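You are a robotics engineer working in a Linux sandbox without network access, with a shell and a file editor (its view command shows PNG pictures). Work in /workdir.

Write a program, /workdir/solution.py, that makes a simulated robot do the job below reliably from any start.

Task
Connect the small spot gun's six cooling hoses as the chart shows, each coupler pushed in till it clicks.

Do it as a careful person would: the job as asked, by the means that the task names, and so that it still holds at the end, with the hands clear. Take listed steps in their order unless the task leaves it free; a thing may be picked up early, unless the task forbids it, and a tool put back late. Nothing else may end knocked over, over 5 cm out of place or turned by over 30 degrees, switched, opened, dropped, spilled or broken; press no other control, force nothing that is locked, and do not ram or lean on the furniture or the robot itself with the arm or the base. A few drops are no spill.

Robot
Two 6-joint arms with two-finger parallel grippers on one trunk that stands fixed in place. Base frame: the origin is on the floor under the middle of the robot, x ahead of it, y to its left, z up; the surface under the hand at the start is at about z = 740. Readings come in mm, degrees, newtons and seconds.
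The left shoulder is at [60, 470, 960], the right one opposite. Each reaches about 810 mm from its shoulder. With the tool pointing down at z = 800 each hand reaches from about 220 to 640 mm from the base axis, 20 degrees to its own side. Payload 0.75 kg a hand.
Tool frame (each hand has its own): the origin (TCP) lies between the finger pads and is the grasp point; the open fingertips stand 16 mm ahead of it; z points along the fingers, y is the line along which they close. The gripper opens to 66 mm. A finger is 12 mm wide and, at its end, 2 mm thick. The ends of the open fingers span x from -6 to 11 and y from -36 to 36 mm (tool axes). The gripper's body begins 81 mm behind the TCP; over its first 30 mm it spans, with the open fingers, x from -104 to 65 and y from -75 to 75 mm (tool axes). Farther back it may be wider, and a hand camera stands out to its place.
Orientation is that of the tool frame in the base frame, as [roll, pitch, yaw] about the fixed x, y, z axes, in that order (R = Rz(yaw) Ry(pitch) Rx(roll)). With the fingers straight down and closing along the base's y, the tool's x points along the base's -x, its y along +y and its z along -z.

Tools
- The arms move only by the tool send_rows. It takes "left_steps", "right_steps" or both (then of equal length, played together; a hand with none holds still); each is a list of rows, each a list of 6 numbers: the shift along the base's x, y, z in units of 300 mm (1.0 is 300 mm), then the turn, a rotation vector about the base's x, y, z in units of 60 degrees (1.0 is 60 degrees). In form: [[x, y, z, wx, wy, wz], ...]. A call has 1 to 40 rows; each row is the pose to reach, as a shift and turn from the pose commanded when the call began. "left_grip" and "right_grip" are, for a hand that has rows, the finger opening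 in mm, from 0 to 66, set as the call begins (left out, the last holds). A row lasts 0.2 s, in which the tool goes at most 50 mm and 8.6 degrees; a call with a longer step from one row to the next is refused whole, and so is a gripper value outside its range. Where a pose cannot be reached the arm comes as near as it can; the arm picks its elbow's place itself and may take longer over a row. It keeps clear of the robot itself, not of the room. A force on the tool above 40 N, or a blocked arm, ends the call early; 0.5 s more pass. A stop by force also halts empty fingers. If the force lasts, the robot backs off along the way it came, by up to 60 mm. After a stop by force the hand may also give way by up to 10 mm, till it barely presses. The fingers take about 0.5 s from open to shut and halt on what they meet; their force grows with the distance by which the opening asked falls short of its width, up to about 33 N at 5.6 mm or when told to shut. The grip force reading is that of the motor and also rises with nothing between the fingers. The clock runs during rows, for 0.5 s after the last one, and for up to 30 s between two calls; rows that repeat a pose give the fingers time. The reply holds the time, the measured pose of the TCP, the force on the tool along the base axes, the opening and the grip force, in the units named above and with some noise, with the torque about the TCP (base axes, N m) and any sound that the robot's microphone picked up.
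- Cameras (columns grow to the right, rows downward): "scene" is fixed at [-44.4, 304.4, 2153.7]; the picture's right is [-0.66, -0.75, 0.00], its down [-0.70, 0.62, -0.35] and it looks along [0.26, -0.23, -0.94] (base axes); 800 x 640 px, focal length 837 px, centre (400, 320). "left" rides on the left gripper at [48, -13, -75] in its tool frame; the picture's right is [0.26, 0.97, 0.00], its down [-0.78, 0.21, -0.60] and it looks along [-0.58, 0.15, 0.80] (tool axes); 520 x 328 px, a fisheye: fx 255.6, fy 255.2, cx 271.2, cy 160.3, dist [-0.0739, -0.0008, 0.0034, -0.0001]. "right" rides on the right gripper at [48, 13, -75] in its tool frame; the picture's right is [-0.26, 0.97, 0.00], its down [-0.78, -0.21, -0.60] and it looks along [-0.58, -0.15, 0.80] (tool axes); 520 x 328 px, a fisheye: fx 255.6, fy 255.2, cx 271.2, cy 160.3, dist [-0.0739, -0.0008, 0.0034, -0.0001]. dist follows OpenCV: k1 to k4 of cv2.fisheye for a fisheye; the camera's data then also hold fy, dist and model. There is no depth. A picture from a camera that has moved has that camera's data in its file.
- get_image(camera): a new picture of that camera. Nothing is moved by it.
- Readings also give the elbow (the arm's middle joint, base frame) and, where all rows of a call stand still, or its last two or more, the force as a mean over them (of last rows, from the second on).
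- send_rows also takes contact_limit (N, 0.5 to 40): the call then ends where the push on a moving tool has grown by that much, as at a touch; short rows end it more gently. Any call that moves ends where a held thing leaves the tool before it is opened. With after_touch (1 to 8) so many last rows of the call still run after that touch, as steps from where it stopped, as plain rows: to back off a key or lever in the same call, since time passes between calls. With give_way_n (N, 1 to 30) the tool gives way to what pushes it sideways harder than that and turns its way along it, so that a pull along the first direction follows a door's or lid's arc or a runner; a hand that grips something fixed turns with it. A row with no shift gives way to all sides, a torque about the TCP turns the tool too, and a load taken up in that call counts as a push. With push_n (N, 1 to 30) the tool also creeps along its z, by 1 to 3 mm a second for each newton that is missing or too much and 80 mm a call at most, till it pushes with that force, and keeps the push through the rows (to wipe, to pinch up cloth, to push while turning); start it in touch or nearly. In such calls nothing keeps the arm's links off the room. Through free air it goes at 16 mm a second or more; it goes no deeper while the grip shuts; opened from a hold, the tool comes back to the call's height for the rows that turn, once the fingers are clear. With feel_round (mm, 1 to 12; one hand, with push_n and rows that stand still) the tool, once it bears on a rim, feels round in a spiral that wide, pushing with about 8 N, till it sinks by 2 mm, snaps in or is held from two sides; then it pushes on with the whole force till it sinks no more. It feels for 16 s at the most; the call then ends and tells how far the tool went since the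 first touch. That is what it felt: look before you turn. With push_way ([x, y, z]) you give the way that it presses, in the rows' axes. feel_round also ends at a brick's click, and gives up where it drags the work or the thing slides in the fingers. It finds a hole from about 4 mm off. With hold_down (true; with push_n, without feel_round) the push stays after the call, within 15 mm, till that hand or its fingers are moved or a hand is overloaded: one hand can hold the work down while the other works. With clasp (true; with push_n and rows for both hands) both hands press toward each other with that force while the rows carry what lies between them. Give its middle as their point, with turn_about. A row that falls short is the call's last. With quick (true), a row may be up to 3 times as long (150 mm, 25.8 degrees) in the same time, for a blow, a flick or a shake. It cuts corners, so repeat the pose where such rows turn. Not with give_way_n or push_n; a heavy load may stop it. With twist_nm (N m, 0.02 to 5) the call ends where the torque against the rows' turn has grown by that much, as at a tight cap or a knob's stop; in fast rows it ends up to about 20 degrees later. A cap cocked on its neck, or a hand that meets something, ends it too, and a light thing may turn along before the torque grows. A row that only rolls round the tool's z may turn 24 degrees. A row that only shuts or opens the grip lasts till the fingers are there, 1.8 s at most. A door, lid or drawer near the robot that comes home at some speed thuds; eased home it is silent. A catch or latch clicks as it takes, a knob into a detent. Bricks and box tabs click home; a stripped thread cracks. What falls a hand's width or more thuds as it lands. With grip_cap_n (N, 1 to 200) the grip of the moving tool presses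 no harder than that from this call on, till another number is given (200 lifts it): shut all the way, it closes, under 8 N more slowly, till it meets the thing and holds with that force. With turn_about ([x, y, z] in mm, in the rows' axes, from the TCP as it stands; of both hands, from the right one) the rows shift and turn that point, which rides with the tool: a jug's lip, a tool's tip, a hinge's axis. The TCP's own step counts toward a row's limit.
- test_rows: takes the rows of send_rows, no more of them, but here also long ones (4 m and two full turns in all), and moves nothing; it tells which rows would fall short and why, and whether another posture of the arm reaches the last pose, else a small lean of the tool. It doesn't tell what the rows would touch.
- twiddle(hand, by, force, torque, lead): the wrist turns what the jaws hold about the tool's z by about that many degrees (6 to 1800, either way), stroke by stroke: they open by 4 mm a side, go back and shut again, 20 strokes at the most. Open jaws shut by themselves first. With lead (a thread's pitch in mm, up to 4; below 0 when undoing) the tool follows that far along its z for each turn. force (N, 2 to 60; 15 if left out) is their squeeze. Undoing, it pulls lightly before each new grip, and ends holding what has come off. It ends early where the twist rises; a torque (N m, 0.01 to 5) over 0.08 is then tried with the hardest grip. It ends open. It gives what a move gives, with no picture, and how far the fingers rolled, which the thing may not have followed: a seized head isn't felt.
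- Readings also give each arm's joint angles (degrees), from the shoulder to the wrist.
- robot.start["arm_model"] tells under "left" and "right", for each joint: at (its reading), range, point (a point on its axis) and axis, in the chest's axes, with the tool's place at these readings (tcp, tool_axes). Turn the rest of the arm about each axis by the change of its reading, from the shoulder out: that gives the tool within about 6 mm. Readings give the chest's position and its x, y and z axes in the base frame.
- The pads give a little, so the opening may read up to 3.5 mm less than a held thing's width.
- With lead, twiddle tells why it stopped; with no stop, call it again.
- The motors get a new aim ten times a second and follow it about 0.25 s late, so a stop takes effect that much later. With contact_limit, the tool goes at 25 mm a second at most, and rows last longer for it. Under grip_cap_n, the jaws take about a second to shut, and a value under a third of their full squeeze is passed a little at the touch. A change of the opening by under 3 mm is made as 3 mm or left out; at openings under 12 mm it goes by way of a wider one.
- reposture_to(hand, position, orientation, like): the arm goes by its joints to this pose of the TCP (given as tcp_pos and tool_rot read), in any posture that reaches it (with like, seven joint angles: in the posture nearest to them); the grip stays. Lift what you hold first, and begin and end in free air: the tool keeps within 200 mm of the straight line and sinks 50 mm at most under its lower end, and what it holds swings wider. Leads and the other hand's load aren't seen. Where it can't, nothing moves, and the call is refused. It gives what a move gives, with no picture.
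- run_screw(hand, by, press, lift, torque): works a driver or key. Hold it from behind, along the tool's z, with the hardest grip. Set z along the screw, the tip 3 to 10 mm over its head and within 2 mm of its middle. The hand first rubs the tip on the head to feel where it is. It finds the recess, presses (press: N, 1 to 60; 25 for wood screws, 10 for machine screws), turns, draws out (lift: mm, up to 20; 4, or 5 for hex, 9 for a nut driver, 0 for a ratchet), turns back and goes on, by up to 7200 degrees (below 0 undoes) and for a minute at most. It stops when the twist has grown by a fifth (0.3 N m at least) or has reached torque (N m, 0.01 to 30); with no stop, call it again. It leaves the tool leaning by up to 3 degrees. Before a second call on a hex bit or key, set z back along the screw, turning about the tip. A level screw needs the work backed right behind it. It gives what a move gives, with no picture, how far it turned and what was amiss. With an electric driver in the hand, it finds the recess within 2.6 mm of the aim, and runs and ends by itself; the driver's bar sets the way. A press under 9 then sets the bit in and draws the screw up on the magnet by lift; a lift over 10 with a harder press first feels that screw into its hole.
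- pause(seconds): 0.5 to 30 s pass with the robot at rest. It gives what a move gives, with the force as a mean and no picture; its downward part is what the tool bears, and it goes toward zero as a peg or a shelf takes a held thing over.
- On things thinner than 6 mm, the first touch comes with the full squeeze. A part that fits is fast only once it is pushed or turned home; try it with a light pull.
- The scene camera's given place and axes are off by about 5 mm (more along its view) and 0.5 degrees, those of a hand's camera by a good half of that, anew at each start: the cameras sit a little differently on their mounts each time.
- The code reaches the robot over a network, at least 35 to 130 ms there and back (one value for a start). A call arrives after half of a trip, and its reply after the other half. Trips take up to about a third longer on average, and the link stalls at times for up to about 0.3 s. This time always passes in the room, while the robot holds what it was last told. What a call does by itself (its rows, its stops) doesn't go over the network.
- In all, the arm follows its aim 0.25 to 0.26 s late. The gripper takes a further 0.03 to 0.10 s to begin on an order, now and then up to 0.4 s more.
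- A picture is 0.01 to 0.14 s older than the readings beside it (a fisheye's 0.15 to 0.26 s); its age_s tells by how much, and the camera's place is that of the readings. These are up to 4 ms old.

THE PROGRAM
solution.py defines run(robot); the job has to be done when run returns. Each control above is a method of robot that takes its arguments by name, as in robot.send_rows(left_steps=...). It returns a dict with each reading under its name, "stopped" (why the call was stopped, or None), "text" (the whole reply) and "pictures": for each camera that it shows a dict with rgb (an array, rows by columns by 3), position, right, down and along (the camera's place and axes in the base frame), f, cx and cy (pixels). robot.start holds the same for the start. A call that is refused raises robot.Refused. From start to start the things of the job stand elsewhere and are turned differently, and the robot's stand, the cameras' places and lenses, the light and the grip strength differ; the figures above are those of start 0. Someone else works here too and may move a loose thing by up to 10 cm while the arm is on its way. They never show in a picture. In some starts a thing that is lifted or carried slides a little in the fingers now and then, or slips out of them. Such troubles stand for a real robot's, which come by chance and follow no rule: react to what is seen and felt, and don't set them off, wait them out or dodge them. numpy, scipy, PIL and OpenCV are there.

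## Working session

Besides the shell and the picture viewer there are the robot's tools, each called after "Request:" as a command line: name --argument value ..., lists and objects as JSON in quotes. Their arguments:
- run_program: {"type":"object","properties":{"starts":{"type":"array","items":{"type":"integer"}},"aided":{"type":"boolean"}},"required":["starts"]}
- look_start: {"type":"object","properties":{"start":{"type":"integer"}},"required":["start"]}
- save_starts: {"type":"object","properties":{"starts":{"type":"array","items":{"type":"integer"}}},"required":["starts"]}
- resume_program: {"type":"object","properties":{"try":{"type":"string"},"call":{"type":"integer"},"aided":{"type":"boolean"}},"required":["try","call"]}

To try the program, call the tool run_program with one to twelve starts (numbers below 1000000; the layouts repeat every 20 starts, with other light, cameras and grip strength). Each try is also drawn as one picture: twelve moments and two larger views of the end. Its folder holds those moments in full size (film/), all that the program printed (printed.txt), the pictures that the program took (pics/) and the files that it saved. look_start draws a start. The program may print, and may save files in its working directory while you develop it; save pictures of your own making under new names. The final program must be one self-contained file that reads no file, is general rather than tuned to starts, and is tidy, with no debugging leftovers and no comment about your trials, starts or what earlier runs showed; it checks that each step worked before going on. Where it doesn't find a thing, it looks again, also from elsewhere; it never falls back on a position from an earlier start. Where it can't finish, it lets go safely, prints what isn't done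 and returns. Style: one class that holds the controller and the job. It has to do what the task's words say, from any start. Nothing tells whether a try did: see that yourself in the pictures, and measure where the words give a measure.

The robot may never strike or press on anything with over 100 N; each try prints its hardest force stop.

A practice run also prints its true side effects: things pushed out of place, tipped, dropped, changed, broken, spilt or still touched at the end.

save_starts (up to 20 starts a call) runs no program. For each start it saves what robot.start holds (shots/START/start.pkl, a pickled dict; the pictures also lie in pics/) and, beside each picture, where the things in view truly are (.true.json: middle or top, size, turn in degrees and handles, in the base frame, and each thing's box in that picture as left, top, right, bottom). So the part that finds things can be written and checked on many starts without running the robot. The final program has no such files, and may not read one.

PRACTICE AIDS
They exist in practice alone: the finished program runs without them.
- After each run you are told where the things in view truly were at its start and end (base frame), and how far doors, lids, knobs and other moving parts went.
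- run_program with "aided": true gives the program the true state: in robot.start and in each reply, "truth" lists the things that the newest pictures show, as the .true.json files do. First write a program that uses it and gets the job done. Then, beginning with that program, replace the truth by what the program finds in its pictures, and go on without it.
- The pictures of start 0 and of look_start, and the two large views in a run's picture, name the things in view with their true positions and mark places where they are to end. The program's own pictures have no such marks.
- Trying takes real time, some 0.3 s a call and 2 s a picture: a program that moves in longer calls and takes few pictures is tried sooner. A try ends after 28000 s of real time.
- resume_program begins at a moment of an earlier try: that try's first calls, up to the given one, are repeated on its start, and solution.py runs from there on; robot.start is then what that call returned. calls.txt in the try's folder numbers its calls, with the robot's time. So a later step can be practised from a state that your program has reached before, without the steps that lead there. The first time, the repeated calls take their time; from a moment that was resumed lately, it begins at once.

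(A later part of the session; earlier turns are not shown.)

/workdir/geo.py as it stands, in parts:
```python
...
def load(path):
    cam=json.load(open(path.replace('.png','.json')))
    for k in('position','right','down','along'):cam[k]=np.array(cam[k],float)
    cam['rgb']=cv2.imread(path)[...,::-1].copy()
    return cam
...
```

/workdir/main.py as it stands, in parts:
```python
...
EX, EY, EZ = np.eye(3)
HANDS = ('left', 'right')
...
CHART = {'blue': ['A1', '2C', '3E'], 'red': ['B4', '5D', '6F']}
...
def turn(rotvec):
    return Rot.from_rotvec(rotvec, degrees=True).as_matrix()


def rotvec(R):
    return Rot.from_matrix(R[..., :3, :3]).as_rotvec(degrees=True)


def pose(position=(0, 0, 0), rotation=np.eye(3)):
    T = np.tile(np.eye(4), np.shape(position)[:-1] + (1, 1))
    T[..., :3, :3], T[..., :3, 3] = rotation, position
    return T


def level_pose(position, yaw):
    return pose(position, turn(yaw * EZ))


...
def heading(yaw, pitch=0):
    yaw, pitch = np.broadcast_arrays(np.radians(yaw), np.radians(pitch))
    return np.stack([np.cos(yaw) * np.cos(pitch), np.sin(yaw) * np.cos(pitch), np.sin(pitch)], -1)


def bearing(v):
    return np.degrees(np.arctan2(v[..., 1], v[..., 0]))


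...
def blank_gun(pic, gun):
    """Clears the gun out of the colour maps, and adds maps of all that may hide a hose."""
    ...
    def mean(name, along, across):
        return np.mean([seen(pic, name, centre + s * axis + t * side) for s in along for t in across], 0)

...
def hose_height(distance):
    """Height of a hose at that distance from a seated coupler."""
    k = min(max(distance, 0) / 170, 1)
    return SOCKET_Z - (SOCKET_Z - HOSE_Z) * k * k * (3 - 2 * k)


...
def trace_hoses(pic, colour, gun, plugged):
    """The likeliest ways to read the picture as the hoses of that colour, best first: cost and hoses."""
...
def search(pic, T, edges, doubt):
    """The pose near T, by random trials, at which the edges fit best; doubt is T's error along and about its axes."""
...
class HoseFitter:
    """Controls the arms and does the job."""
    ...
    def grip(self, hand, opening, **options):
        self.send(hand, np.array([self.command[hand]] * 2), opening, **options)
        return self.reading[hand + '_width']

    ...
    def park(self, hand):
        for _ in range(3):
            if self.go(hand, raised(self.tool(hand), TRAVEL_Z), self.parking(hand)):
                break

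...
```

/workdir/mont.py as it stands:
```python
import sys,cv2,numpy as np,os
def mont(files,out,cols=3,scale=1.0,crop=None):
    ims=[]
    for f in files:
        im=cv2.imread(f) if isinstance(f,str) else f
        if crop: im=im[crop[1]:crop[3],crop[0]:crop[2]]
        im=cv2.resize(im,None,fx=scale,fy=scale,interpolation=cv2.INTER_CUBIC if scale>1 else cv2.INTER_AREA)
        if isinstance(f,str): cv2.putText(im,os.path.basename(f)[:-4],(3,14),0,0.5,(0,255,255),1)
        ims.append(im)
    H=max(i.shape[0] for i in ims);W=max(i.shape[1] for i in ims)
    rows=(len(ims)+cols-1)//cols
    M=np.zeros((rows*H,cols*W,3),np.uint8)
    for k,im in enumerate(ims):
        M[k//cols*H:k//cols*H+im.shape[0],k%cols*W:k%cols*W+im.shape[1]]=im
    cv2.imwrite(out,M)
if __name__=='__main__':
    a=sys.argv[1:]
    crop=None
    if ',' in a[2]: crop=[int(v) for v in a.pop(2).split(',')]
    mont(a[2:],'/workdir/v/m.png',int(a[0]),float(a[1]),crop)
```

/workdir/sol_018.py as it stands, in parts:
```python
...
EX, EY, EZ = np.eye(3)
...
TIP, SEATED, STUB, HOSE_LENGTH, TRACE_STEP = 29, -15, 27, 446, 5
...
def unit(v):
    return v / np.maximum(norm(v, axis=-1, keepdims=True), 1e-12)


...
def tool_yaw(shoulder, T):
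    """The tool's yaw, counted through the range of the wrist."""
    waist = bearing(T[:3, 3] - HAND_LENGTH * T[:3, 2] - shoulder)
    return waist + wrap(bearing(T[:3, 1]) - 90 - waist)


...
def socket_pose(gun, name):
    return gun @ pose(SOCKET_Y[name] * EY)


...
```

View /workdir/v/m.png

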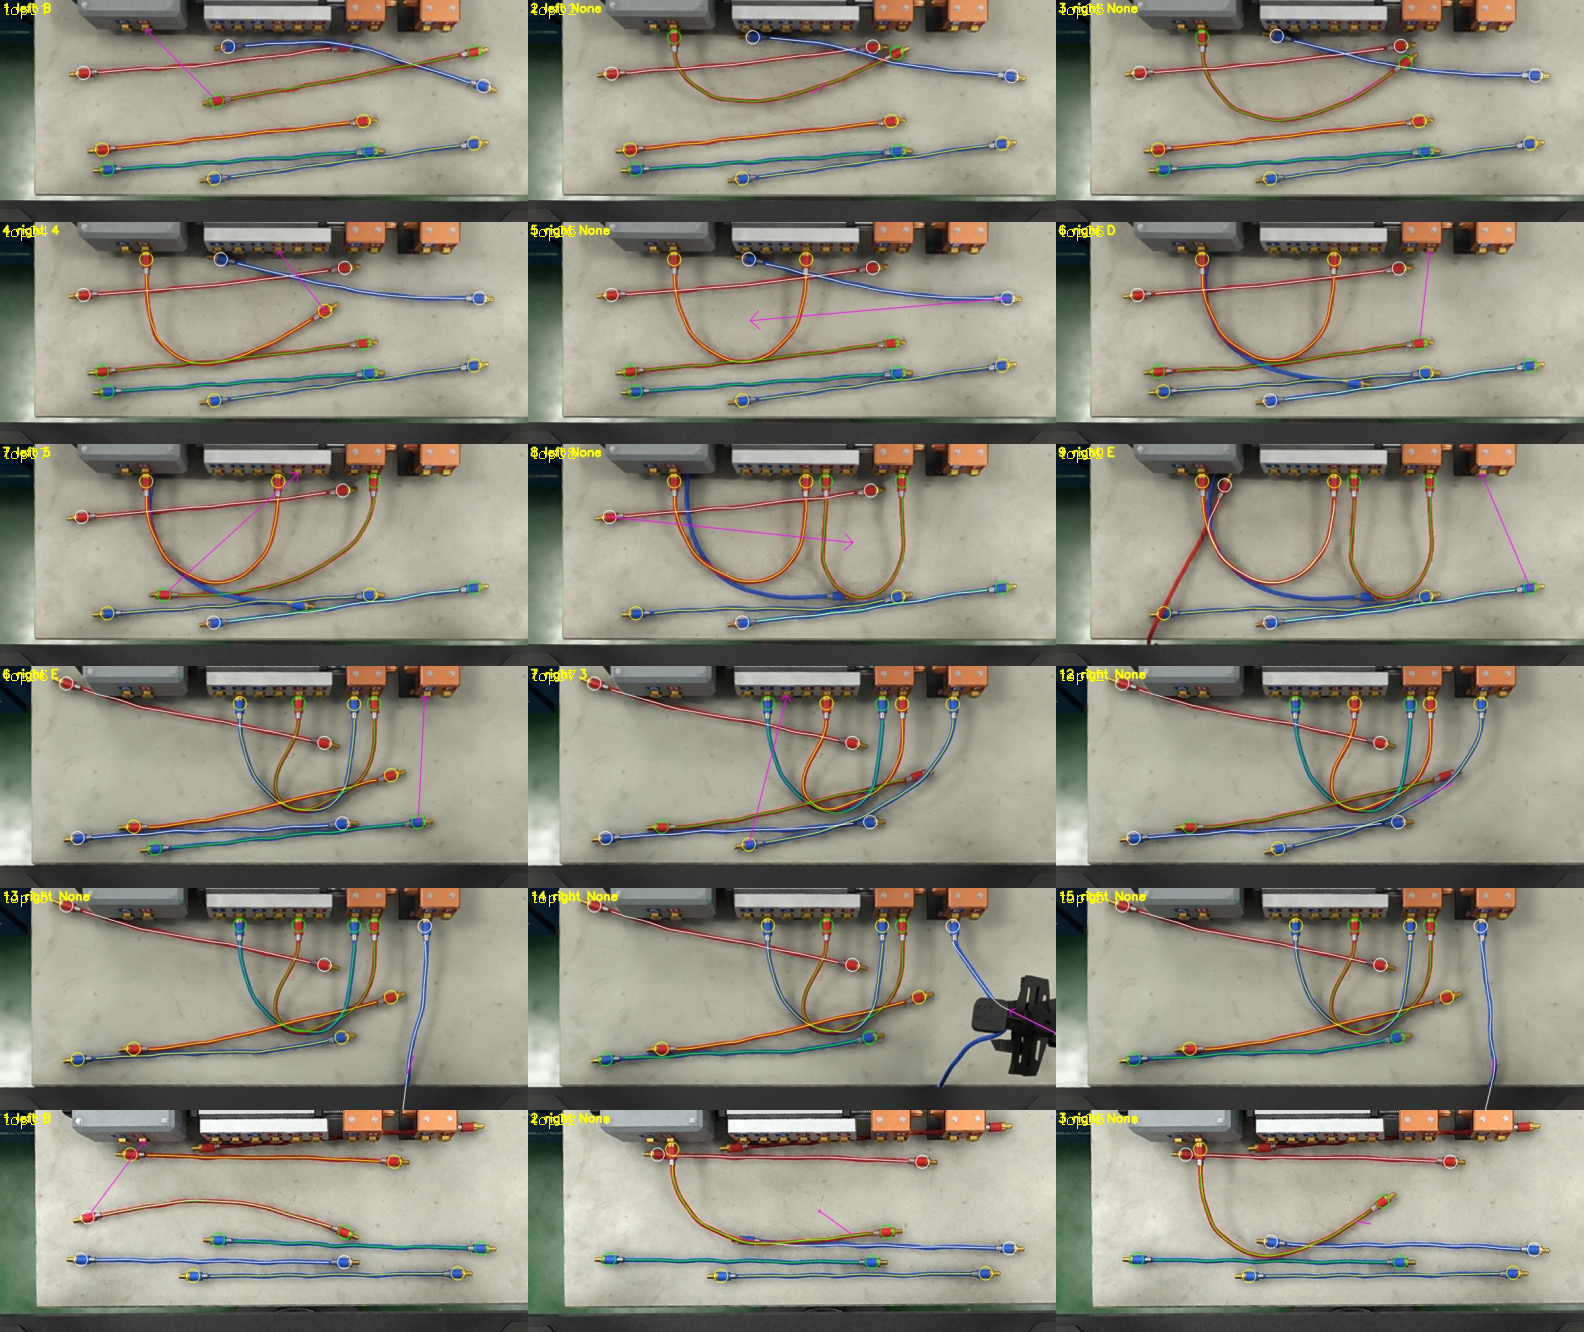

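```bash
cd /workdir; awk '/^== 5 /,/^== 6 /' runs/018_start2/printed.txt | cut -c1-190 | grep -v "^   at"; awk '/^== 23 /,/^== 24 /' runs/018_start9/printed.txt | cut -c1-190| grep -v "^   at\|   tip"; grep -B3 -A1 "left the tool" runs/018_start*/printed.txt | cut -c9-200 | grep -v "^$"; cat runs/018_start9/calls.txt | sed -n 40,44p | cut -c1-200
```

```text
== 5 t=229 real=336 (39, 'right', 'blue', array([ 291. , -152.5]), 'yaw', -98, 'behind', 0, 'tilt', 28, 'gc', 36, '->', '1', 24)
  hover: reg [-8.8 -8.1 -1.7] 0.93 fit [-10.6  -4.9  -3.4] [-0.  -2.   0.5] 0.8
  near: fit [-10.6  -5.1  -3.4] [ 0.  -2.8  0.5] 0.72
  width 15.7 33.4
  sight: slip [-0.3 -0.1 -3.5] [0.  1.1 0.4] 0.61 socket [-10.7  -0.6  -0.7] [-0.  -0.5  0. ] 106 tip [-24.   -0.4  10.1]
  sight: slip [-0.4 -0.3 -3.7] [0.  1.8 0.5] 0.63 socket [-10.9  -0.7  -1.6] [-0.1  0.   0.3] 106 tip [-14.3   1.   -0.4]
   tip [-11.6   1.9   1. ] [-6.3, -7.8, 4.6]
   tip [-8.6  0.6  1. ] [-6.6, -11.0, 3.5]
   tip [-7.3 -1.6 -1.7] [-10.1, -16.7, 3.1]
   tip [-4.9 -0.1 -0.4] [-7.9, -12.6, 2.6]
   tip [-2.6  0.1 -0.4] [-10.7, -16.0, 3.0]
   tip [-0.1 -0.   0.9] [-9.8, -15.6, 2.5]
   tip [ 2.6 -0.1 -0.3] [-10.7, -15.5, 2.0]
   press 1 [ 3.  -0.2 -0.7] [-11.1, -13.3, 3.6]  
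   press 4 [ 4.8  0.2 -0.8] [-16.9, -18.1, 3.0]  
   press 8 [ 6.   0.5 -0.9] [-15.6, -15.6, 2.8]  
   press 13 [ 9.   0.4 -0.7] [-16.8, -11.0, 2.1]  
   !! 269.4 right ['stopped in row 2 (right hand): the force on the tool passed its limit at 40']
   press 30 [11.3  0.7 -0.7] [-0.8, -2.0, -0.4] STOP 
   press 13 [11.5  1.  -1. ] [-25.1, -19.0, 4.4]  
   !! 271.3 right ['stopped in row 2 (right hand): the force on the tool passed its limit at 40']
   press 38 [12.9  1.5 -2.1] [-3.5, -6.6, 0.5] STOP 
   press 13 [12.9  1.7 -2.1] [-21.1, -15.9, 1.3]  
   !! 273.4 right ['stopped in row 3 (right hand): the force on the tool passed its limit at 40']
   press 46 [16.4  1.3 -1.6] [2.2, 0.4, -0.2] STOP 
   !! 275.7 right ['stopped in row 4 (right hand): the force on the tool passed its limit at 40']
   !! 276.9 right ['stopped in row 4 (right hand): the force on the tool passed its limit at 40']
  sight: slip [-1.3  0.2 -4.5] [0.  3.2 1.4] 0.64 socket [-10.9  -0.1  -1.6] [ 0.  -0.1  0.4] 94 tip [13.1  0.1 -0.1]
   !! 278.3 right ['stopped in row 3 (right hand): the force on the tool passed its limit at 40']
   !! 279.6 right ['stopped in row 3 (right hand): the force on the tool passed its limit at 40']
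  sight: slip [ 1.7  0.8 -6.4] [0.  5.1 3.2] 0.56 socket [-10.9  -0.4  -1.3] [-0.  -0.   0.2] 92 tip [10.8  0.1  1. ]
   !! 281.4 right ['stopped in row 3 (right hand): the held thing left the tool; the commanded ']
  FAILED
  blue [-40, -30, -28, -27] [[((260, 145), 0.86), ((288, -352), 0.8)], [((278, 155), 0.86), ((341, -339), 0.74)], ['A']] 
  red [-43, -33, -30, -30] [['B', '4'], [((444, -342), 0.86), ((461, 154), 0.73)], [((486, -374), 0.82), ((478, 124), 0.82)]] 
== 6 t=300 real=454 (33, 'left', 'blue', array([418.2,  28. ]), 'yaw', -3, 'behind', 65, 'tilt', 20, 'gc', 5, '->', None, array([332.8,  67.1]))
== 23 t=832 real=1283 (0, 'left', 'blue', array([266.,  55.]), 'yaw', -88, 'behind', 0, 'tilt', 20, 'gc', 0, '->', '1', 0)
  hover: reg [  2.3 -11.8  -4.2] 0.92 fit [ 1.3 -9.3 -4.5] [-0.  -2.7 -0.9] 0.79
  near: fit [ 1.2 -8.4 -3.6] [ 0.  -2.8 -1.6] 0.79
  width 15.5 33.1
  sight: slip [-1.  -0.3  0.7] [ 0.   0.3 -0.5] 0.54 socket [ 0.7 -4.5 -0.6] [ 0.1 -0.3 -0.2] 79 tip [-25.6  -1.4  17.9]
  sight: slip [-1.8 -0.3  0.7] [-0.   0.1 -0.6] 0.57 socket [-0.2 -4.6 -0.8] [ 0.  -0.   0.2] 116 tip [-14.5   1.8  -0.6]
   press 1 [ 3.8  0.9 -0.6] [-12.6, 12.7, 2.1]  
   press 4 [ 5.8  0.4 -0.4] [-18.8, 16.4, 1.9]  
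   press 8 [ 8.6  0.7 -0.5] [-19.8, 12.1, 1.9]  
   !! 867.3 left ['stopped in row 2 (left hand): the force on the tool passed its limit at 40 ']
   press 13 [ 8.9  0.5 -0.9] [-6.0, 5.7, 1.1] STOP 
   !! 868.5 left ['stopped in row 3 (left hand): the force on the tool passed its limit at 40 ']
   press 30 [10.4  0.4 -1.4] [-0.9, 1.1, -0.2] STOP 
   press 13 [10.6  0.5 -1.5] [-21.0, 10.8, 3.0]  
   !! 870.5 left ['stopped in row 2 (left hand): the force on the tool passed its limit at 40 ']
   press 38 [15.6  0.4 -1.3] [8.8, -6.5, -0.4] STOP SNAP
  blue [-54, -40, -39, 29] [['E', '3'], [((250, -160), 0.88), ((226, 337), 0.86)], ['1']] 
  red [14, 297, 297, 580] [['D', '5'], ['B', '4']] 
== 24 t=879 real=1350 (74, 'left', 'blue', array([360.2, 249. ]), 'yaw', 25, 'behind', 200, 'tilt', 20, 'gc', 46, '->', None, array([336.9, 187.4]))
_start10/printed.txt-   !! 754.7 left ['left hand out of reach, approached as far as the arm can: row 1 (row 1: the']
_start10/printed.txt-   at [-3.1 -0.8 12.6] [-0.4, -1.8, 5.9]
_start10/printed.txt-  width 12.8 33.1
_start10/printed.txt:   !! 757.5 left ['stopped in row 3 (left hand): the held thing left the tool; the commanded p']
_start10/printed.txt-  FAILED
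_start10/printed.txt-   !! 864.9 left ['left hand out of reach, approached as far as the arm can: row 1 (row 1: the']
_start10/printed.txt-   at [-2.   0.6 12.4] [0.1, -1.8, 4.5]
_start10/printed.txt-  width 12.6 33.0
_start10/printed.txt:   !! 867.7 left ['stopped in row 3 (left hand): the held thing left the tool; the commanded p']
_start10/printed.txt-  FAILED
_start11/printed.txt-   at [-0.9 -0.1  1.5] [2.5, 4.2, 5.1]
_start11/printed.txt-   at [-0.2 -0.5  0.3] [4.1, 5.6, 11.1]
_start11/printed.txt-  width 15.5 33.3
_start11/printed.txt:   !! 448.2 right ['stopped in row 6 (right hand): the held thing left the tool; the commanded ']
_start11/printed.txt-  FAILED
_start2/printed.txt-   !! 278.3 right ['stopped in row 3 (right hand): the force on the tool passed its limit at 40']
_start2/printed.txt-   !! 279.6 right ['stopped in row 3 (right hand): the force on the tool passed its limit at 40']
_start2/printed.txt-  sight: slip [ 1.7  0.8 -6.4] [0.  5.1 3.2] 0.56 socket [-10.9  -0.4  -1.3] [-0.  -0.   0.2] 92 tip [10.8  0.1  1. ]
_start2/printed.txt:   !! 281.4 right ['stopped in row 3 (right hand): the held thing left the tool; the commanded ']
_start2/printed.txt-  FAILED
_start3/printed.txt-   at [-1.5 -0.2  2.1] [0.8, -3.2, 4.6]
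_start3/printed.txt-   at [ 0.4  0.5 -0.1] [-2.0, -0.4, 4.6]
_start3/printed.txt-  width 15.4 33.0
_start3/printed.txt:   !! 341.7 left ['stopped in row 9 (left hand): the held thing left the tool; the commanded p']
_start3/printed.txt-  FAILED
_start5/printed.txt-   at [-0.8  1.3  2.3] [-10.6, -7.7, 4.1]
_start5/printed.txt-   at [-0.6 -0.   0.3] [5.7, 3.5, 8.3]
_start5/printed.txt-  width 15.4 30.9
_start5/printed.txt:   !! 423.3 right ['stopped in row 10 (right hand): the held thing left the tool; the commanded']
_start5/printed.txt-  FAILED
_start5/printed.txt-   at [-2.6 -0.7  6.6] [2.0, -6.1, 11.9]
_start5/printed.txt-   at [-2.6 -0.8  6.3] [-8.8, 6.6, 18.9]
_start5/printed.txt-  width 15.7 31.0
_start5/printed.txt:   !! 865.0 left ['stopped in row 8 (left hand): the held thing left the tool; the commanded p']
_start5/printed.txt-  FAILED
_start8/printed.txt-   at [ 0.8 -1.2  1.4] [5.7, 6.9, 3.7]
_start8/printed.txt-   at [-0.3  1.3  3.1] [-12.6, -13.3, 3.5]
_start8/printed.txt-  width 15.6 31.2
_start8/printed.txt:   !! 213.3 right ['stopped in row 6 (right hand): the held thing left the tool; the commanded ']
_start8/printed.txt-  FAILED
40 70.7 s send_rows
41 71.6 s send_rows
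42 72.6 s send_rows
43 73.6 s send_rows
44 74.5 s send_rows
```

```bash
cd /workdir; python3 - <<'E'
s=open('main.py').read()
s=''.join(l for l in s.splitlines(True) if not l.rstrip().endswith('#D'))
s+='''
import pickle,re,time
def run(robot):
    f=HoseFitter(robot)
    for h in HANDS: f.park(h)
    hand='left';out=[]
    def first(yaw,lean,z,xs):
        R=turn(lean*EY)@turn(yaw*EZ)@np.diag([-1,1,-1])
        pre=[level_pose([380,200,950],yaw*k)@pose(rotation=np.diag([-1,1,-1])) for k in (0,.33,.66,1)]
        P=np.array(pre+[pose([380,200,z],R)]+[pose([x,200,z],R) for x in xs])
        o=f.command[hand]
        steps=np.hstack([(P-o)[:,:3,3]/300,rotvec(P@inv(o))/60])
        t=robot.test_rows(**{hand+'_steps':steps.tolist()})['text']
        m=re.search(r'\\(row (\\d+): ([^;]+);',t)
        if not m or 'body' not in m[2] or int(m[1])<7: return None
        return P[int(m[1])-1]
    for w in (26,44):
        f.grip(hand,w)
        for yaw in (90,0,180,45,135) if w==26 else (90,):
          for lean in (0,-25):
            for z in np.arange(700,862,4):
                T=first(yaw,lean,z,np.arange(370,100,-8.))
                if T is not None: T=first(yaw,lean,z,T[0,3]+np.arange(12,-4,-.5))
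                if T is not None: out.append((w,yaw,lean,T))
    pickle.dump(out,open('probe.pkl','wb'))
'''
open('solution.py','w').write(s)
E
```

```text
(no output)
```

Request:
run_program --starts '[5]'

```text
start 5: the program ran to its end; ended at 54 s after 719 calls; force stops 0; side effects: none; picture: runs/021_start5/film.png
truly, at the start (base frame, mm): blue cooling hose middle [310.0, -26.0, 749.0]; blue hose coupler middle [389.0, 205.0, 749.0], turned 154.0 degrees; blue hose coupler middle [296.0, -273.0, 748.0], turned 0.0 degrees; blue cooling hose middle [297.0, 171.0, 745.0]; blue hose coupler middle [272.0, 420.0, 748.0], turned 1.0 degrees; blue hose coupler middle [323.0, -77.0, 748.0], turned 3.0 degrees; blue cooling hose middle [351.0, -13.0, 745.0]; blue hose coupler middle [357.0, 237.0, 748.0], turned 6.0 degrees; blue hose coupler middle [347.0, -263.0, 748.0], turned 1.0 degrees; red cooling hose middle [406.0, 184.0, 745.0]; red hose coupler middle [420.0, 434.0, 748.0], turned -2.0 degrees; red hose coupler middle [392.0, -65.0, 748.0], turned -3.0 degrees; red cooling hose middle [471.0, -109.0, 745.0]; red hose coupler middle [486.0, 140.0, 748.0], turned 15.0 degrees; red hose coupler middle [427.0, -355.0, 748.0], turned -12.0 degrees; red cooling hose middle [436.0, -113.0, 747.0]
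truly, at the end (base frame, mm): blue cooling hose middle [310.0, -26.0, 749.0]; blue hose coupler middle [389.0, 205.0, 749.0], turned 154.0 degrees; blue hose coupler middle [296.0, -273.0, 748.0], turned 0.0 degrees; blue cooling hose middle [297.0, 171.0, 745.0]; blue hose coupler middle [272.0, 420.0, 748.0], turned 1.0 degrees; blue hose coupler middle [323.0, -77.0, 748.0], turned 3.0 degrees; blue cooling hose middle [351.0, -13.0, 745.0]; blue hose coupler middle [357.0, 237.0, 748.0], turned 6.0 degrees; blue hose coupler middle [347.0, -263.0, 748.0], turned 1.0 degrees; red cooling hose middle [406.0, 184.0, 745.0]; red hose coupler middle [420.0, 434.0, 748.0], turned -2.0 degrees; red hose coupler middle [392.0, -65.0, 748.0], turned -3.0 degrees; red cooling hose middle [471.0, -109.0, 745.0]; red hose coupler middle [486.0, 140.0, 748.0], turned 15.0 degrees; red hose coupler middle [427.0, -355.0, 748.0], turned -12.0 degrees; red cooling hose middle [436.0, -113.0, 747.0]
```

```bash
cd /workdir; python3 - <<'E'
import pickle,numpy as np,itertools
D=pickle.load(open('runs/021_start5/probe.pkl','rb'))
for k,g in itertools.groupby(D,lambda d:d[:3]):
    g=list(g);print(k,' '.join('%d:%.0f'%(d[3][2,3],d[3][0,3]) for d in g[::2]))
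E
```

```text
(26, 90, 0) 700:252 708:252 716:252 724:252 732:252 740:252 748:252 756:251 764:216 772:216 780:215 788:214 796:212 804:209 812:205 820:202 828:198 836:194 844:191
(26, 0, 0) 700:242 708:242 716:242 724:242 732:242 740:242 748:240 756:234 764:204 772:204 780:204 788:200 796:194 804:192 812:190 820:189 828:188 836:186 844:185
(26, 0, -25) 700:280 708:279 716:275 724:270 732:270 740:270 748:270 756:270 764:270 772:270 780:270 788:262 796:222 804:214 812:204 820:197 828:190 836:185 844:179
(26, 45, 0) 700:240 708:240 716:240 724:240 732:240 740:240 748:240 756:240 764:224 772:224 780:223 788:220 796:214 804:211 812:207 820:204 828:200 836:196 844:192
(26, 45, -25) 724:276 732:276 740:276 748:276 756:276 764:276 772:274 780:270 788:266 796:240 804:240 812:232 820:220 828:211 836:201 844:192 852:184
(44, 90, 0) 700:252 708:252 716:252 724:252 732:252 740:252 748:252 756:251 764:225 772:225 780:224 788:223 796:221 804:218 812:214 820:210 828:206 836:203 844:200
```

```bash
cd /workdir; cp main.py main_v2.py; ls runs/018_start5/pics | grep scene.png | tr '\n' ' '; cat > t17.py <<'E'
import os,time,pickle,sys,glob
sys.path.insert(0,'/workdir')
from sol_018 import *
from geo import load
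from multiprocessing import Pool
def job(s):
    d=f'/workdir/runs/018_start{s}';out=[]
    pics=sorted(glob.glob(d+'/pics/*_scene.png'))
    pics=pics[-25:]
    for c in range(1,26):
        st=pickle.load(open(d+f'/state{c:02d}.pkl','rb'))['state']
        p=load(pics[c-1]);blank_gun(p,st['gun'])
        H=[(h.colour,h.path,[tuple(e) for e in h.ends]) for col in CHART for h in trace_hoses(p,col,st['gun'],st['plugged'])[0][1]]
        out.append(dict(pic=pics[c-1],gun=st['gun'],plugged=st['plugged'],hoses=H,offset=st['offset'],skew=st['gun_skew']))
    pickle.dump(out,open(f'/workdir/tmp/tr{s}.pkl','wb'))
if __name__=='__main__':
    t=time.time();Pool(2).map(job,range(12),1);print(time.time()-t)
E
OMP_NUM_THREADS=1 timeout 570 python3 t17.py
```

```text
000_scene.png 004_scene.png 029_scene.png 070_scene.png 092_scene.png 112_scene.png 146_scene.png 164_scene.png 197_scene.png 215_scene.png 224_scene.png 233_scene.png 250_scene.png 264_scene.png 282_scene.png 300_scene.png 320_scene.png 353_scene.png 386_scene.png 419_scene.png 451_scene.png 463_scene.png 483_scene.png 495_scene.png 508_scene.png 525_scene.png 556_scene.png 354.66324043273926
```

```bash
cd /workdir; cat > t18.py <<'E'
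import os,time,pickle,sys,glob,re
sys.path.insert(0,'/workdir')
from sol_018 import *
def nodes(h):
    col,path,ends=h
    P=np.vstack([ends[0][0][None,:3,3],path]+([ends[1][0][None,:3,3]] if ends[1:] else [path[-1:]+27*unit(path[-1:]-path[-2:-1])]))
    s=np.r_[0,np.cumsum(norm(np.diff(P[:,:2],axis=0),axis=1))]
    return np.column_stack([np.interp(np.linspace(0,s[-1],21),s,P[:,k]) for k in (0,1)]),s[-1]
out=[]
for s in range(12):
    d=f'/workdir/runs/018_start{s}';TR=pickle.load(open(f'tmp/tr{s}.pkl','rb'));L=pickle.load(open(d+'/log.pkl','rb'))['log']
    txt=open(d+'/printed.txt').read().split('\n== ')[1:]
    for c in range(1,25):
        t=txt[c-1];m=re.search(r"\((\d+), '(\w+)', '(\w+)', array\(\[ *([-\d.]+) *, *([-\d.]+) *\]\).*'behind', (\d+).*'->', (\S+),",t.split('\n')[0])
        if not m or 'FAILED' in t or 'left the tool' in t: continue
        hand,col,at,behind,sock=m[2],m[3],np.array([float(m[4]),float(m[5])]),int(m[6]),m[7].strip("'")
        A=[h for h in TR[c-1]['hoses'] if h[0]==col];B=[h for h in TR[c]['hoses'] if h[0]==col]
        h=min(A,key=lambda h:norm(nodes(h)[0]-at,axis=1).min());P0,l0=nodes(h)
        if len(h[2])<2: continue
        Ts=[pose(r[hand+'_tcp_pos'],Rot.from_euler('xyz',r[hand+'_tool_rot'],degrees=True).as_matrix()) for cy,hd,cmd,sd,r in L if cy==c and hd==hand and r[hand+'_width']<19]
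        sh=np.array([60,470 if hand=='left' else -470,960])
        way=np.array([[*(T[:3,3]+12*T[:3,2]),tool_yaw(sh,T)] for T in Ts]);way[:,:2]+=at-way[0,:2];way[:,3]-=way[0,3]
        if sock!='None': way=np.vstack([way[:3],[*(socket_pose(TR[c]['gun'],sock)@pose(SEATED*EX))[:3,3],way[-1,3]]])
        else: way=way[[0,1,2,-1]]
        # after: the hose that is nearest to the last waypoint and is not one of the unmoved
        def unmoved(g): return any(min(norm(nodes(g)[0]-nodes(o)[0],axis=1).max(),norm(nodes(g)[0][::-1]-nodes(o)[0],axis=1).max())<8 for o in A if o is not h)
        C=[g for g in B if not unmoved(g) and len(g[2])==2]
        if not C: continue
        g=min(C,key=lambda g:norm(nodes(g)[0]-way[-1,:2],axis=1).min());P1,l1=nodes(g)
        i=norm(P0-at,axis=1).argmin()
        if h[2][0][2]: 
            if g[2][0][2]!=h[2][0][2]:
                if g[2][1][2]==h[2][0][2]: P1=P1[::-1]
                else: continue
        elif norm(P1[::-1][i]-way[-1,:2])<norm(P1[i]-way[-1,:2]): P1=P1[::-1]
        if not h[2][0][2] and i<10 and behind==0: P0,P1,i=P0[::-1],P1[::-1],20-i
        out.append(dict(s=s,c=c,P0=P0,P1=P1,i=i,way=way,anchored=bool(h[2][0][2]),plug=sock!='None',l0=l0,l1=l1,at=at,gun=TR[c]['gun']))
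pickle.dump(out,open('tmp/moves.pkl','wb'))
import collections
print(collections.Counter((o['anchored'],o['plug'],o['i'] in(0,20)) for o in out))
print('plan length loose',np.percentile([o['l0'] for o in out if not o['anchored']],[5,50,95]),'half',np.percentile([o['l0'] for o in out if o['anchored']],[5,50,95]),'loop',np.percentile([o['l1'] for o in out if o['anchored'] and o['plug']],[5,50,95]))
E
python3 t18.py
```

```text
Counter({(False, True, True): 42, (True, True, True): 42, (True, False, False): 20, (False, False, True): 7, (True, False, True): 1})
plan length loose [495.7 499.  502.5] half [484.5 492.7 496.3] loop [478.1 485.  494.8]
```

```bash
cd /workdir; cat > sim1.py <<'E'
import pickle,numpy as np,cv2,sys,time
from numpy.linalg import norm
LINK=25;N=20
def simulate(P0,anchored,link,way,stay,par,steps=12,iters=3):
    """P0 (B,21,2), link (B,), way (B,K,4) x,y,z,yaw-change(deg) of the held node"""
    k,cw,Lg,Ls,eps=par[:5]
    B=len(P0);d=np.diff(P0,axis=1);th=np.unwrap(np.arctan2(d[...,1],d[...,0]));q=np.column_stack([P0[:,0],th])
    idx=np.arange(N+1);tri=LINK*(idx[:,None]>np.arange(N))
    D=np.diff(np.eye(N+2)[2:],axis=0);K=k*D.T@D
    def pts(q): return q[:,None,:2]+tri@np.stack([np.cos(q[:,2:]),np.sin(q[:,2:])],-1)
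    b=np.arange(B);node=link;lk=np.minimum(node,N-1);th0=q[b,2+lk].copy();p0=pts(q)
    w0=np.ones(N+1);w0[[0,N]]=cw
    def lifted(dist,L): return np.clip((dist-L)/60+.5,0,1)
    base=w0*np.where(anchored[:,None],lifted(idx*LINK,Ls),1)
    seq=[(a+(c-a)*t,1) for a,c in zip(way.transpose(1,0,2),way.transpose(1,0,2)[1:]) for t in np.arange(1,steps+1)/steps]
    seq+=[(seq[-1][0],0)]*6
    for g,on in seq:
        on=np.maximum(on,stay)
        prev=pts(q);h=np.maximum(g[:,2]-748,0)*on
        mu=base*lifted(abs(idx-node[:,None])*LINK,Lg*(h[:,None]/100)**.25-30*(h[:,None]<1))+.02
        pin=np.zeros((B,N+1));pin[b,node]=50*on;pin[:,0]+=50*anchored
        tgt=p0.copy();tgt[b,node]=g[:,:2]
        va=np.zeros((B,N+2));va[b,2+lk]=100*k*on;va[:,2]+=100*k*anchored
        ta=np.zeros((B,N+2));ta[b,2+lk]=th0+np.radians(g[:,3]);ta[anchored,2]=th[anchored,0]
        for it in range(iters):
            p=pts(q);w=mu/np.maximum(norm(p-prev,axis=-1),eps) if it else mu/np.maximum(slid if 'slid' in dir() else 5,eps)
            J=np.zeros((B,N+1,2,N+2));J[:,:,0,0]=J[:,:,1,1]=1
            J[:,:,0,2:]=-tri*np.sin(q[:,None,2:]);J[:,:,1,2:]=tri*np.cos(q[:,None,2:])
            J=J.reshape(B,-1,N+2);W=np.repeat(w+pin,2,1);f=(w[...,None]*(prev-p)+pin[...,None]*(tgt-p)).reshape(B,-1)
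            H=J.transpose(0,2,1)@(J*W[...,None])+K+va[:,None]*np.eye(N+2)+np.diag([0,0]+[k*.05]*N)
            q=q+np.linalg.solve(H,((f[:,None]@J)[:,0]-q@K+va*(ta-q))[...,None])[...,0]
        slid=norm(pts(q)-prev,axis=-1)
    return pts(q)
M=[m for m in pickle.load(open('/workdir/tmp/moves.pkl','rb')) if not(m['anchored'] and m['plug'])]
P0=np.array([m['P0'] for m in M]);P1=np.array([m['P1'] for m in M]);an=np.array([m['anchored'] for m in M]);li=np.array([m['i'] for m in M]);way=np.array([m['way'] for m in M]);stay=np.array([m['plug'] for m in M])
way[:,:,2]-=way[:,:1,2]-748;way[:,:,:2]+=P0[np.arange(len(M)),li][:,None]-way[:,:1,:2]
w=way;way=np.stack([w[:,0],w[:,2],np.column_stack([w[:,3,:2]-np.where(stay[:,None],[38,0],0),w[:,2,2],w[:,3,3]]),w[:,3]],1)
free=np.where(an|(li!=20),20,0);free=np.where(~an&(li==20),0,20)
def errs(par,**k):
    P=simulate(P0,an,li,way,stay,par,**k);return P,norm(P-P1,axis=-1)[np.arange(len(M)),free],norm(P-P1,axis=-1).mean(1)
if __name__=='__main__':
    from scipy.optimize import minimize
    print('no move',np.percentile(norm(P0-P1,axis=-1)[np.arange(len(M)),free],[25,50,75,90]))
    def f(x):
        P,e,m=errs(np.r_[np.exp(x),.3],steps=8);return np.log1p(e/15).mean()+np.log1p(m/10).mean()
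    best=None
    for k0 in (300,1500,6000):
        r=minimize(f,np.log([k0,3,180,130]),method='Nelder-Mead',options=dict(maxfev=110,initial_simplex=np.log([k0,3,180,130])+np.vstack([np.zeros(4),np.diag([.7,.7,.3,.3])])));print(np.exp(r.x).round(1),r.fun)
        if best is None or r.fun<best.fun:best=r
    par=np.r_[np.exp(best.x),.3];t=time.time();P,e,m=errs(par,steps=8);print(time.time()-t,np.percentile(e,[25,50,75,90]),np.percentile(m,[25,50,75,90]))
    pickle.dump((par,P),open('/workdir/tmp/simfit.pkl','wb'))
E
OMP_NUM_THREADS=1 timeout 570 python3 sim1.py
cat > simdraw.py <<'E'
from sim1 import *
from mont import mont
par,P=pickle.load(open('/workdir/tmp/simfit.pkl','rb'))
ims=[]
for m,p in zip(M,P):
    im=np.full((95,225,3),255,np.uint8);g=m['gun'][:2,3]
    uv=lambda Q:(np.column_stack([g[1]+380-Q[:,1],g[0]+30-Q[:,0]])*.25*16).astype(np.int32)
    cv2.line(im,(0,7),(225,7),(200,200,200))
    for Q,c in ((m['P0'],(170,170,170)),(m['P1'],(0,150,0)),(p,(0,0,255))): cv2.polylines(im,[uv(Q)],False,c,1,cv2.LINE_AA,4)
    cv2.circle(im,tuple((uv(m['P0'])[m['i']]//16).tolist()),2,(0,0,0),-1)
    cv2.putText(im,'%d/%d'%(m['s'],m['c']),(2,90),0,.35,(0,0,0));cv2.rectangle(im,(0,0),(224,94),(0,0,0));ims.append(im)
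mont(ims,'/workdir/v/m.png',7,1)
E
python3 simdraw.py
```

```text
no move [ 20.46930383  54.73145382 104.43420651 146.04919254]
[6.82273e+04 1.27500e+02 3.50000e+00 3.98800e+02] 2.1595937024340723
[6.24354e+04 1.16400e+02 6.30000e+00 1.64900e+02] 2.1561337810129597
[6.24427e+04 1.15800e+02 1.12000e+01 1.95600e+02] 2.1570657914112
0.058259010314941406 [13.12454341 26.19643156 31.72803872 48.31298578] [13.90136292 19.35700418 27.19505999 47.4914937 ]
```

View /workdir/v/m.png

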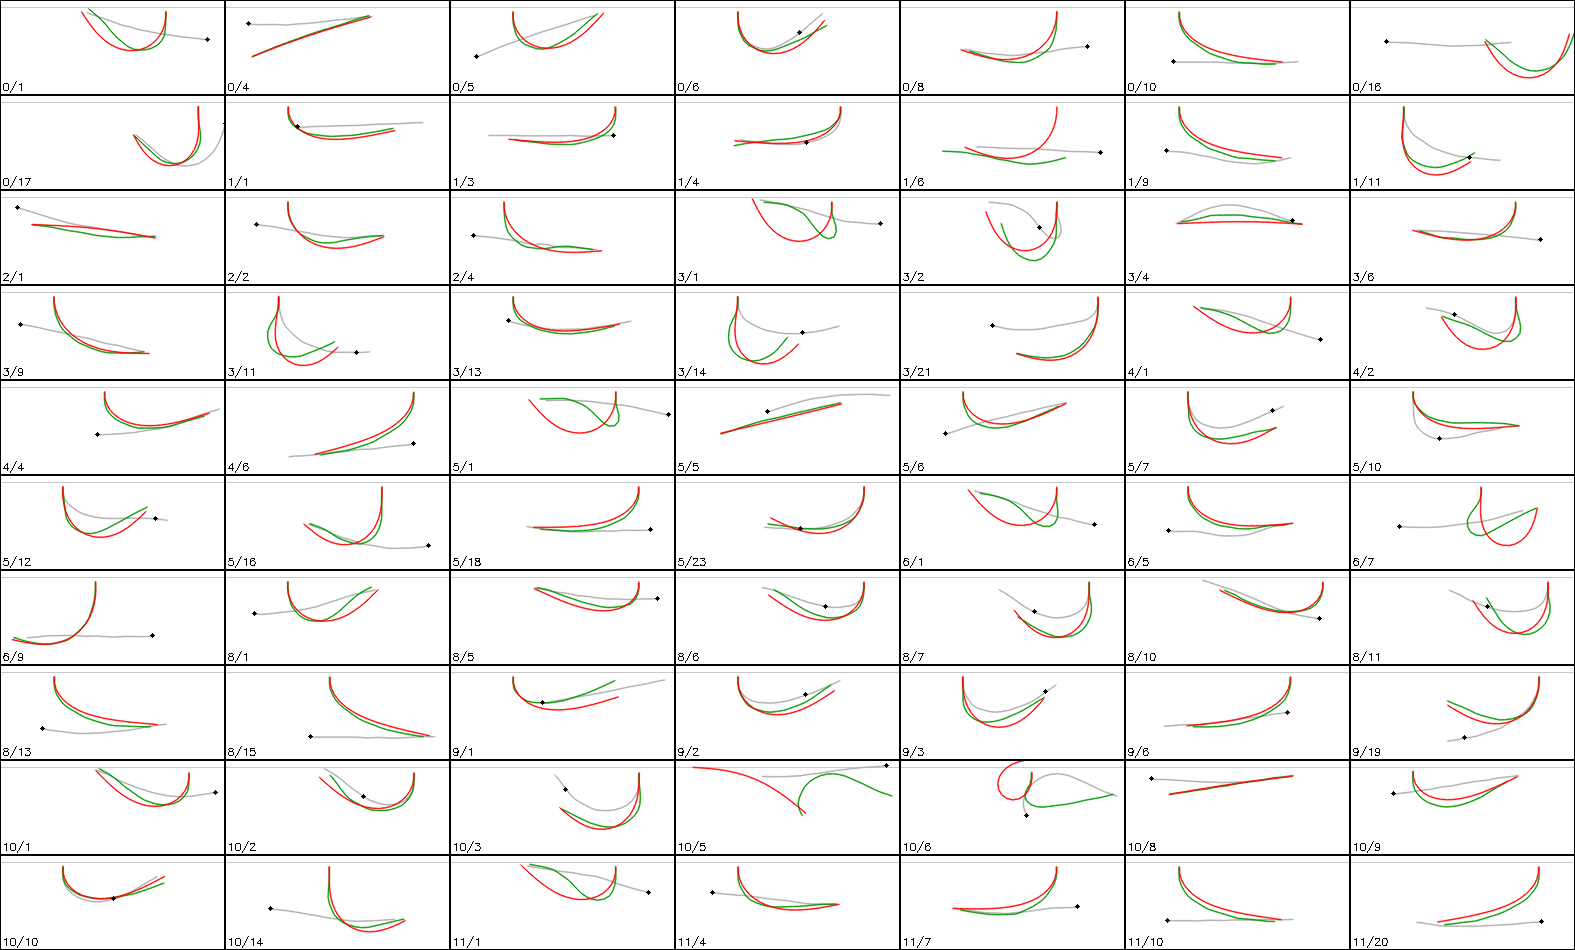

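```bash
cd /workdir; cat > sim3.py <<'E'
import pickle,numpy as np,cv2,sys,time
from numpy.linalg import norm
from main import unit,heading,bearing,hose_height
def simulate(P0,anchored,node,way,stay,par,steps=6,iters=2,N=20,settle=6):
    """P0 (B,N+1,3); way (B,K,4)"""
    k,cw,mu,muc,eps=par
    LINK=500/N;k=k/LINK**4
    B=len(P0);b=np.arange(B);n=N+1
    D1=np.diff(np.eye(n),axis=0);D2=np.diff(D1,axis=0);K=np.kron(k*D2.T@D2,np.eye(3))
    weight=np.ones(n);weight[[0,N]]=cw*25/LINK;fr=np.full(n,mu);fr[[0,N]]=muc
    floor=np.full(n,744.5);floor[[0,N]]=748.5
    p=P0.copy();other=np.where(node>0,node-1,1);yaw0=bearing(P0[b,other]-P0[b,node])
    seq=[(a+(c-a)*t,np.ones(B)) for a,c in zip(way.transpose(1,0,2),way.transpose(1,0,2)[1:]) for t in np.arange(1,steps+1)/steps]
    seq+=[(seq[-1][0],stay*1.)]*settle
    slid=np.full((B,n),3.);G=3.
    for g,on in seq:
        prev=p
        pin=np.zeros((B,n));tgt=P0.copy();pin[:,:2]=20*anchored[:,None];pin[b,node]+=20*on;pin[b,other]+=20*on
        tgt[b,node]=g[:,:3];tgt[b,other]=g[:,:3]+LINK*heading(yaw0+g[:,3])
        for it in range(iters):
            t=unit(D1@p);A=(D1[None,:,:,None]*t[:,:,None,:]).reshape(B,N,-1)
            sink=floor-p[...,2];touch=sink>-.5
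            w=fr*np.clip(G*sink,0,4*weight)/np.maximum(slid,eps)+.003
            W=np.stack([w,w,G*touch+.03],-1);goal=np.dstack([prev[...,:2],np.where(touch,floor,p[...,2])])
            rhs=W*goal+pin[...,None]*tgt;rhs[...,2]-=weight
            H=K+50*A.transpose(0,2,1)@A;H[:,np.arange(3*n),np.arange(3*n)]+=(W+pin[...,None]).reshape(B,-1)
            p=np.linalg.solve(H,(rhs.reshape(B,-1)+50*LINK*A.sum(1))[...,None]).reshape(B,n,3)
            p[...,2]=np.maximum(p[...,2],floor-4*weight/G)
            slid=norm((p-prev)[...,:2],axis=-1)
    return p
M=[m for m in pickle.load(open('/workdir/tmp/moves.pkl','rb')) if not(m['anchored'] and m['plug']) and (m['s'],m['c']) not in((1,6),(10,5),(10,6))]
P0=np.array([m['P0'] for m in M]);P1=np.array([m['P1'] for m in M]);an=np.array([m['anchored'] for m in M]);li=np.array([m['i'] for m in M]);way=np.array([m['way'] for m in M]);stay=np.array([m['plug'] for m in M])
Z=np.where(an[:,None],[hose_height(25*j-27) for j in range(21)],744.5)-.3
P0=np.dstack([P0,Z]);b=np.arange(len(M))
way[:,:,:3]+=P0[b,li][:,None]-way[:,:1,:3];way[stay,3,2]=802
w=way;way=np.stack([w[:,0],w[:,2],np.column_stack([w[:,3,:2]-np.where(stay[:,None],[38,0],0),np.where(stay,852,822),w[:,3,3]]),w[:,3]],1)
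free=np.where(~an&(li==20),0,20)
def errs(par,**k):
    P=simulate(P0,an,li,way,stay,par,**k)[...,:2];return P,norm(P-P1,axis=-1)[b,free],norm(P-P1,axis=-1).mean(1)
if __name__=='__main__':
    from scipy.optimize import minimize
    kw=dict(steps=int(sys.argv[1]),iters=int(sys.argv[2]))
    def f(x):
        P,e,m=errs(np.r_[np.exp(x),.3],**kw);return np.log1p(e/15).mean()+np.log1p(m/10).mean()
    x0=np.log([4e5,8,.6,.6])
    r=minimize(f,x0,method='Nelder-Mead',options=dict(maxfev=120,initial_simplex=x0+np.vstack([np.zeros(4),np.diag([.6,.6,.5,.5])])));print(np.exp(r.x).round(2),r.fun)
    par=np.r_[np.exp(r.x),.3];t=time.time();P,e,m=errs(par,**kw);print(time.time()-t,np.percentile(e,[25,50,75,90]),np.percentile(m,[25,50,75,90]))
    pickle.dump((par,P),open('/workdir/tmp/simfit.pkl','wb'))
E
(OMP_NUM_THREADS=1 timeout 570 python3 sim3.py 6 2 > tmp/a.txt &) ; OMP_NUM_THREADS=1 timeout 570 python3 sim3.py 8 4; cat tmp/a.txt; sed -i 's/from sim1/from sim3/' simdraw.py; python3 simdraw.py
```

```text
[6.7685879e+05 1.0442000e+02 0.0000000e+00 2.0000000e-02] 1.6508721506920714
0.2655155658721924 [ 6.90890054 13.34830754 26.43441107 44.70400971] [ 8.30861585 13.29780038 24.08682417 33.90167324]
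[5.3329386e+05 9.0190000e+01 4.0000000e-02 1.0000000e-02] 1.731883179909565
0.10104990005493164 [ 5.56280963 14.23649741 36.31796596 56.76766357] [ 7.88848082 13.49215232 27.36002939 35.65130596]
```

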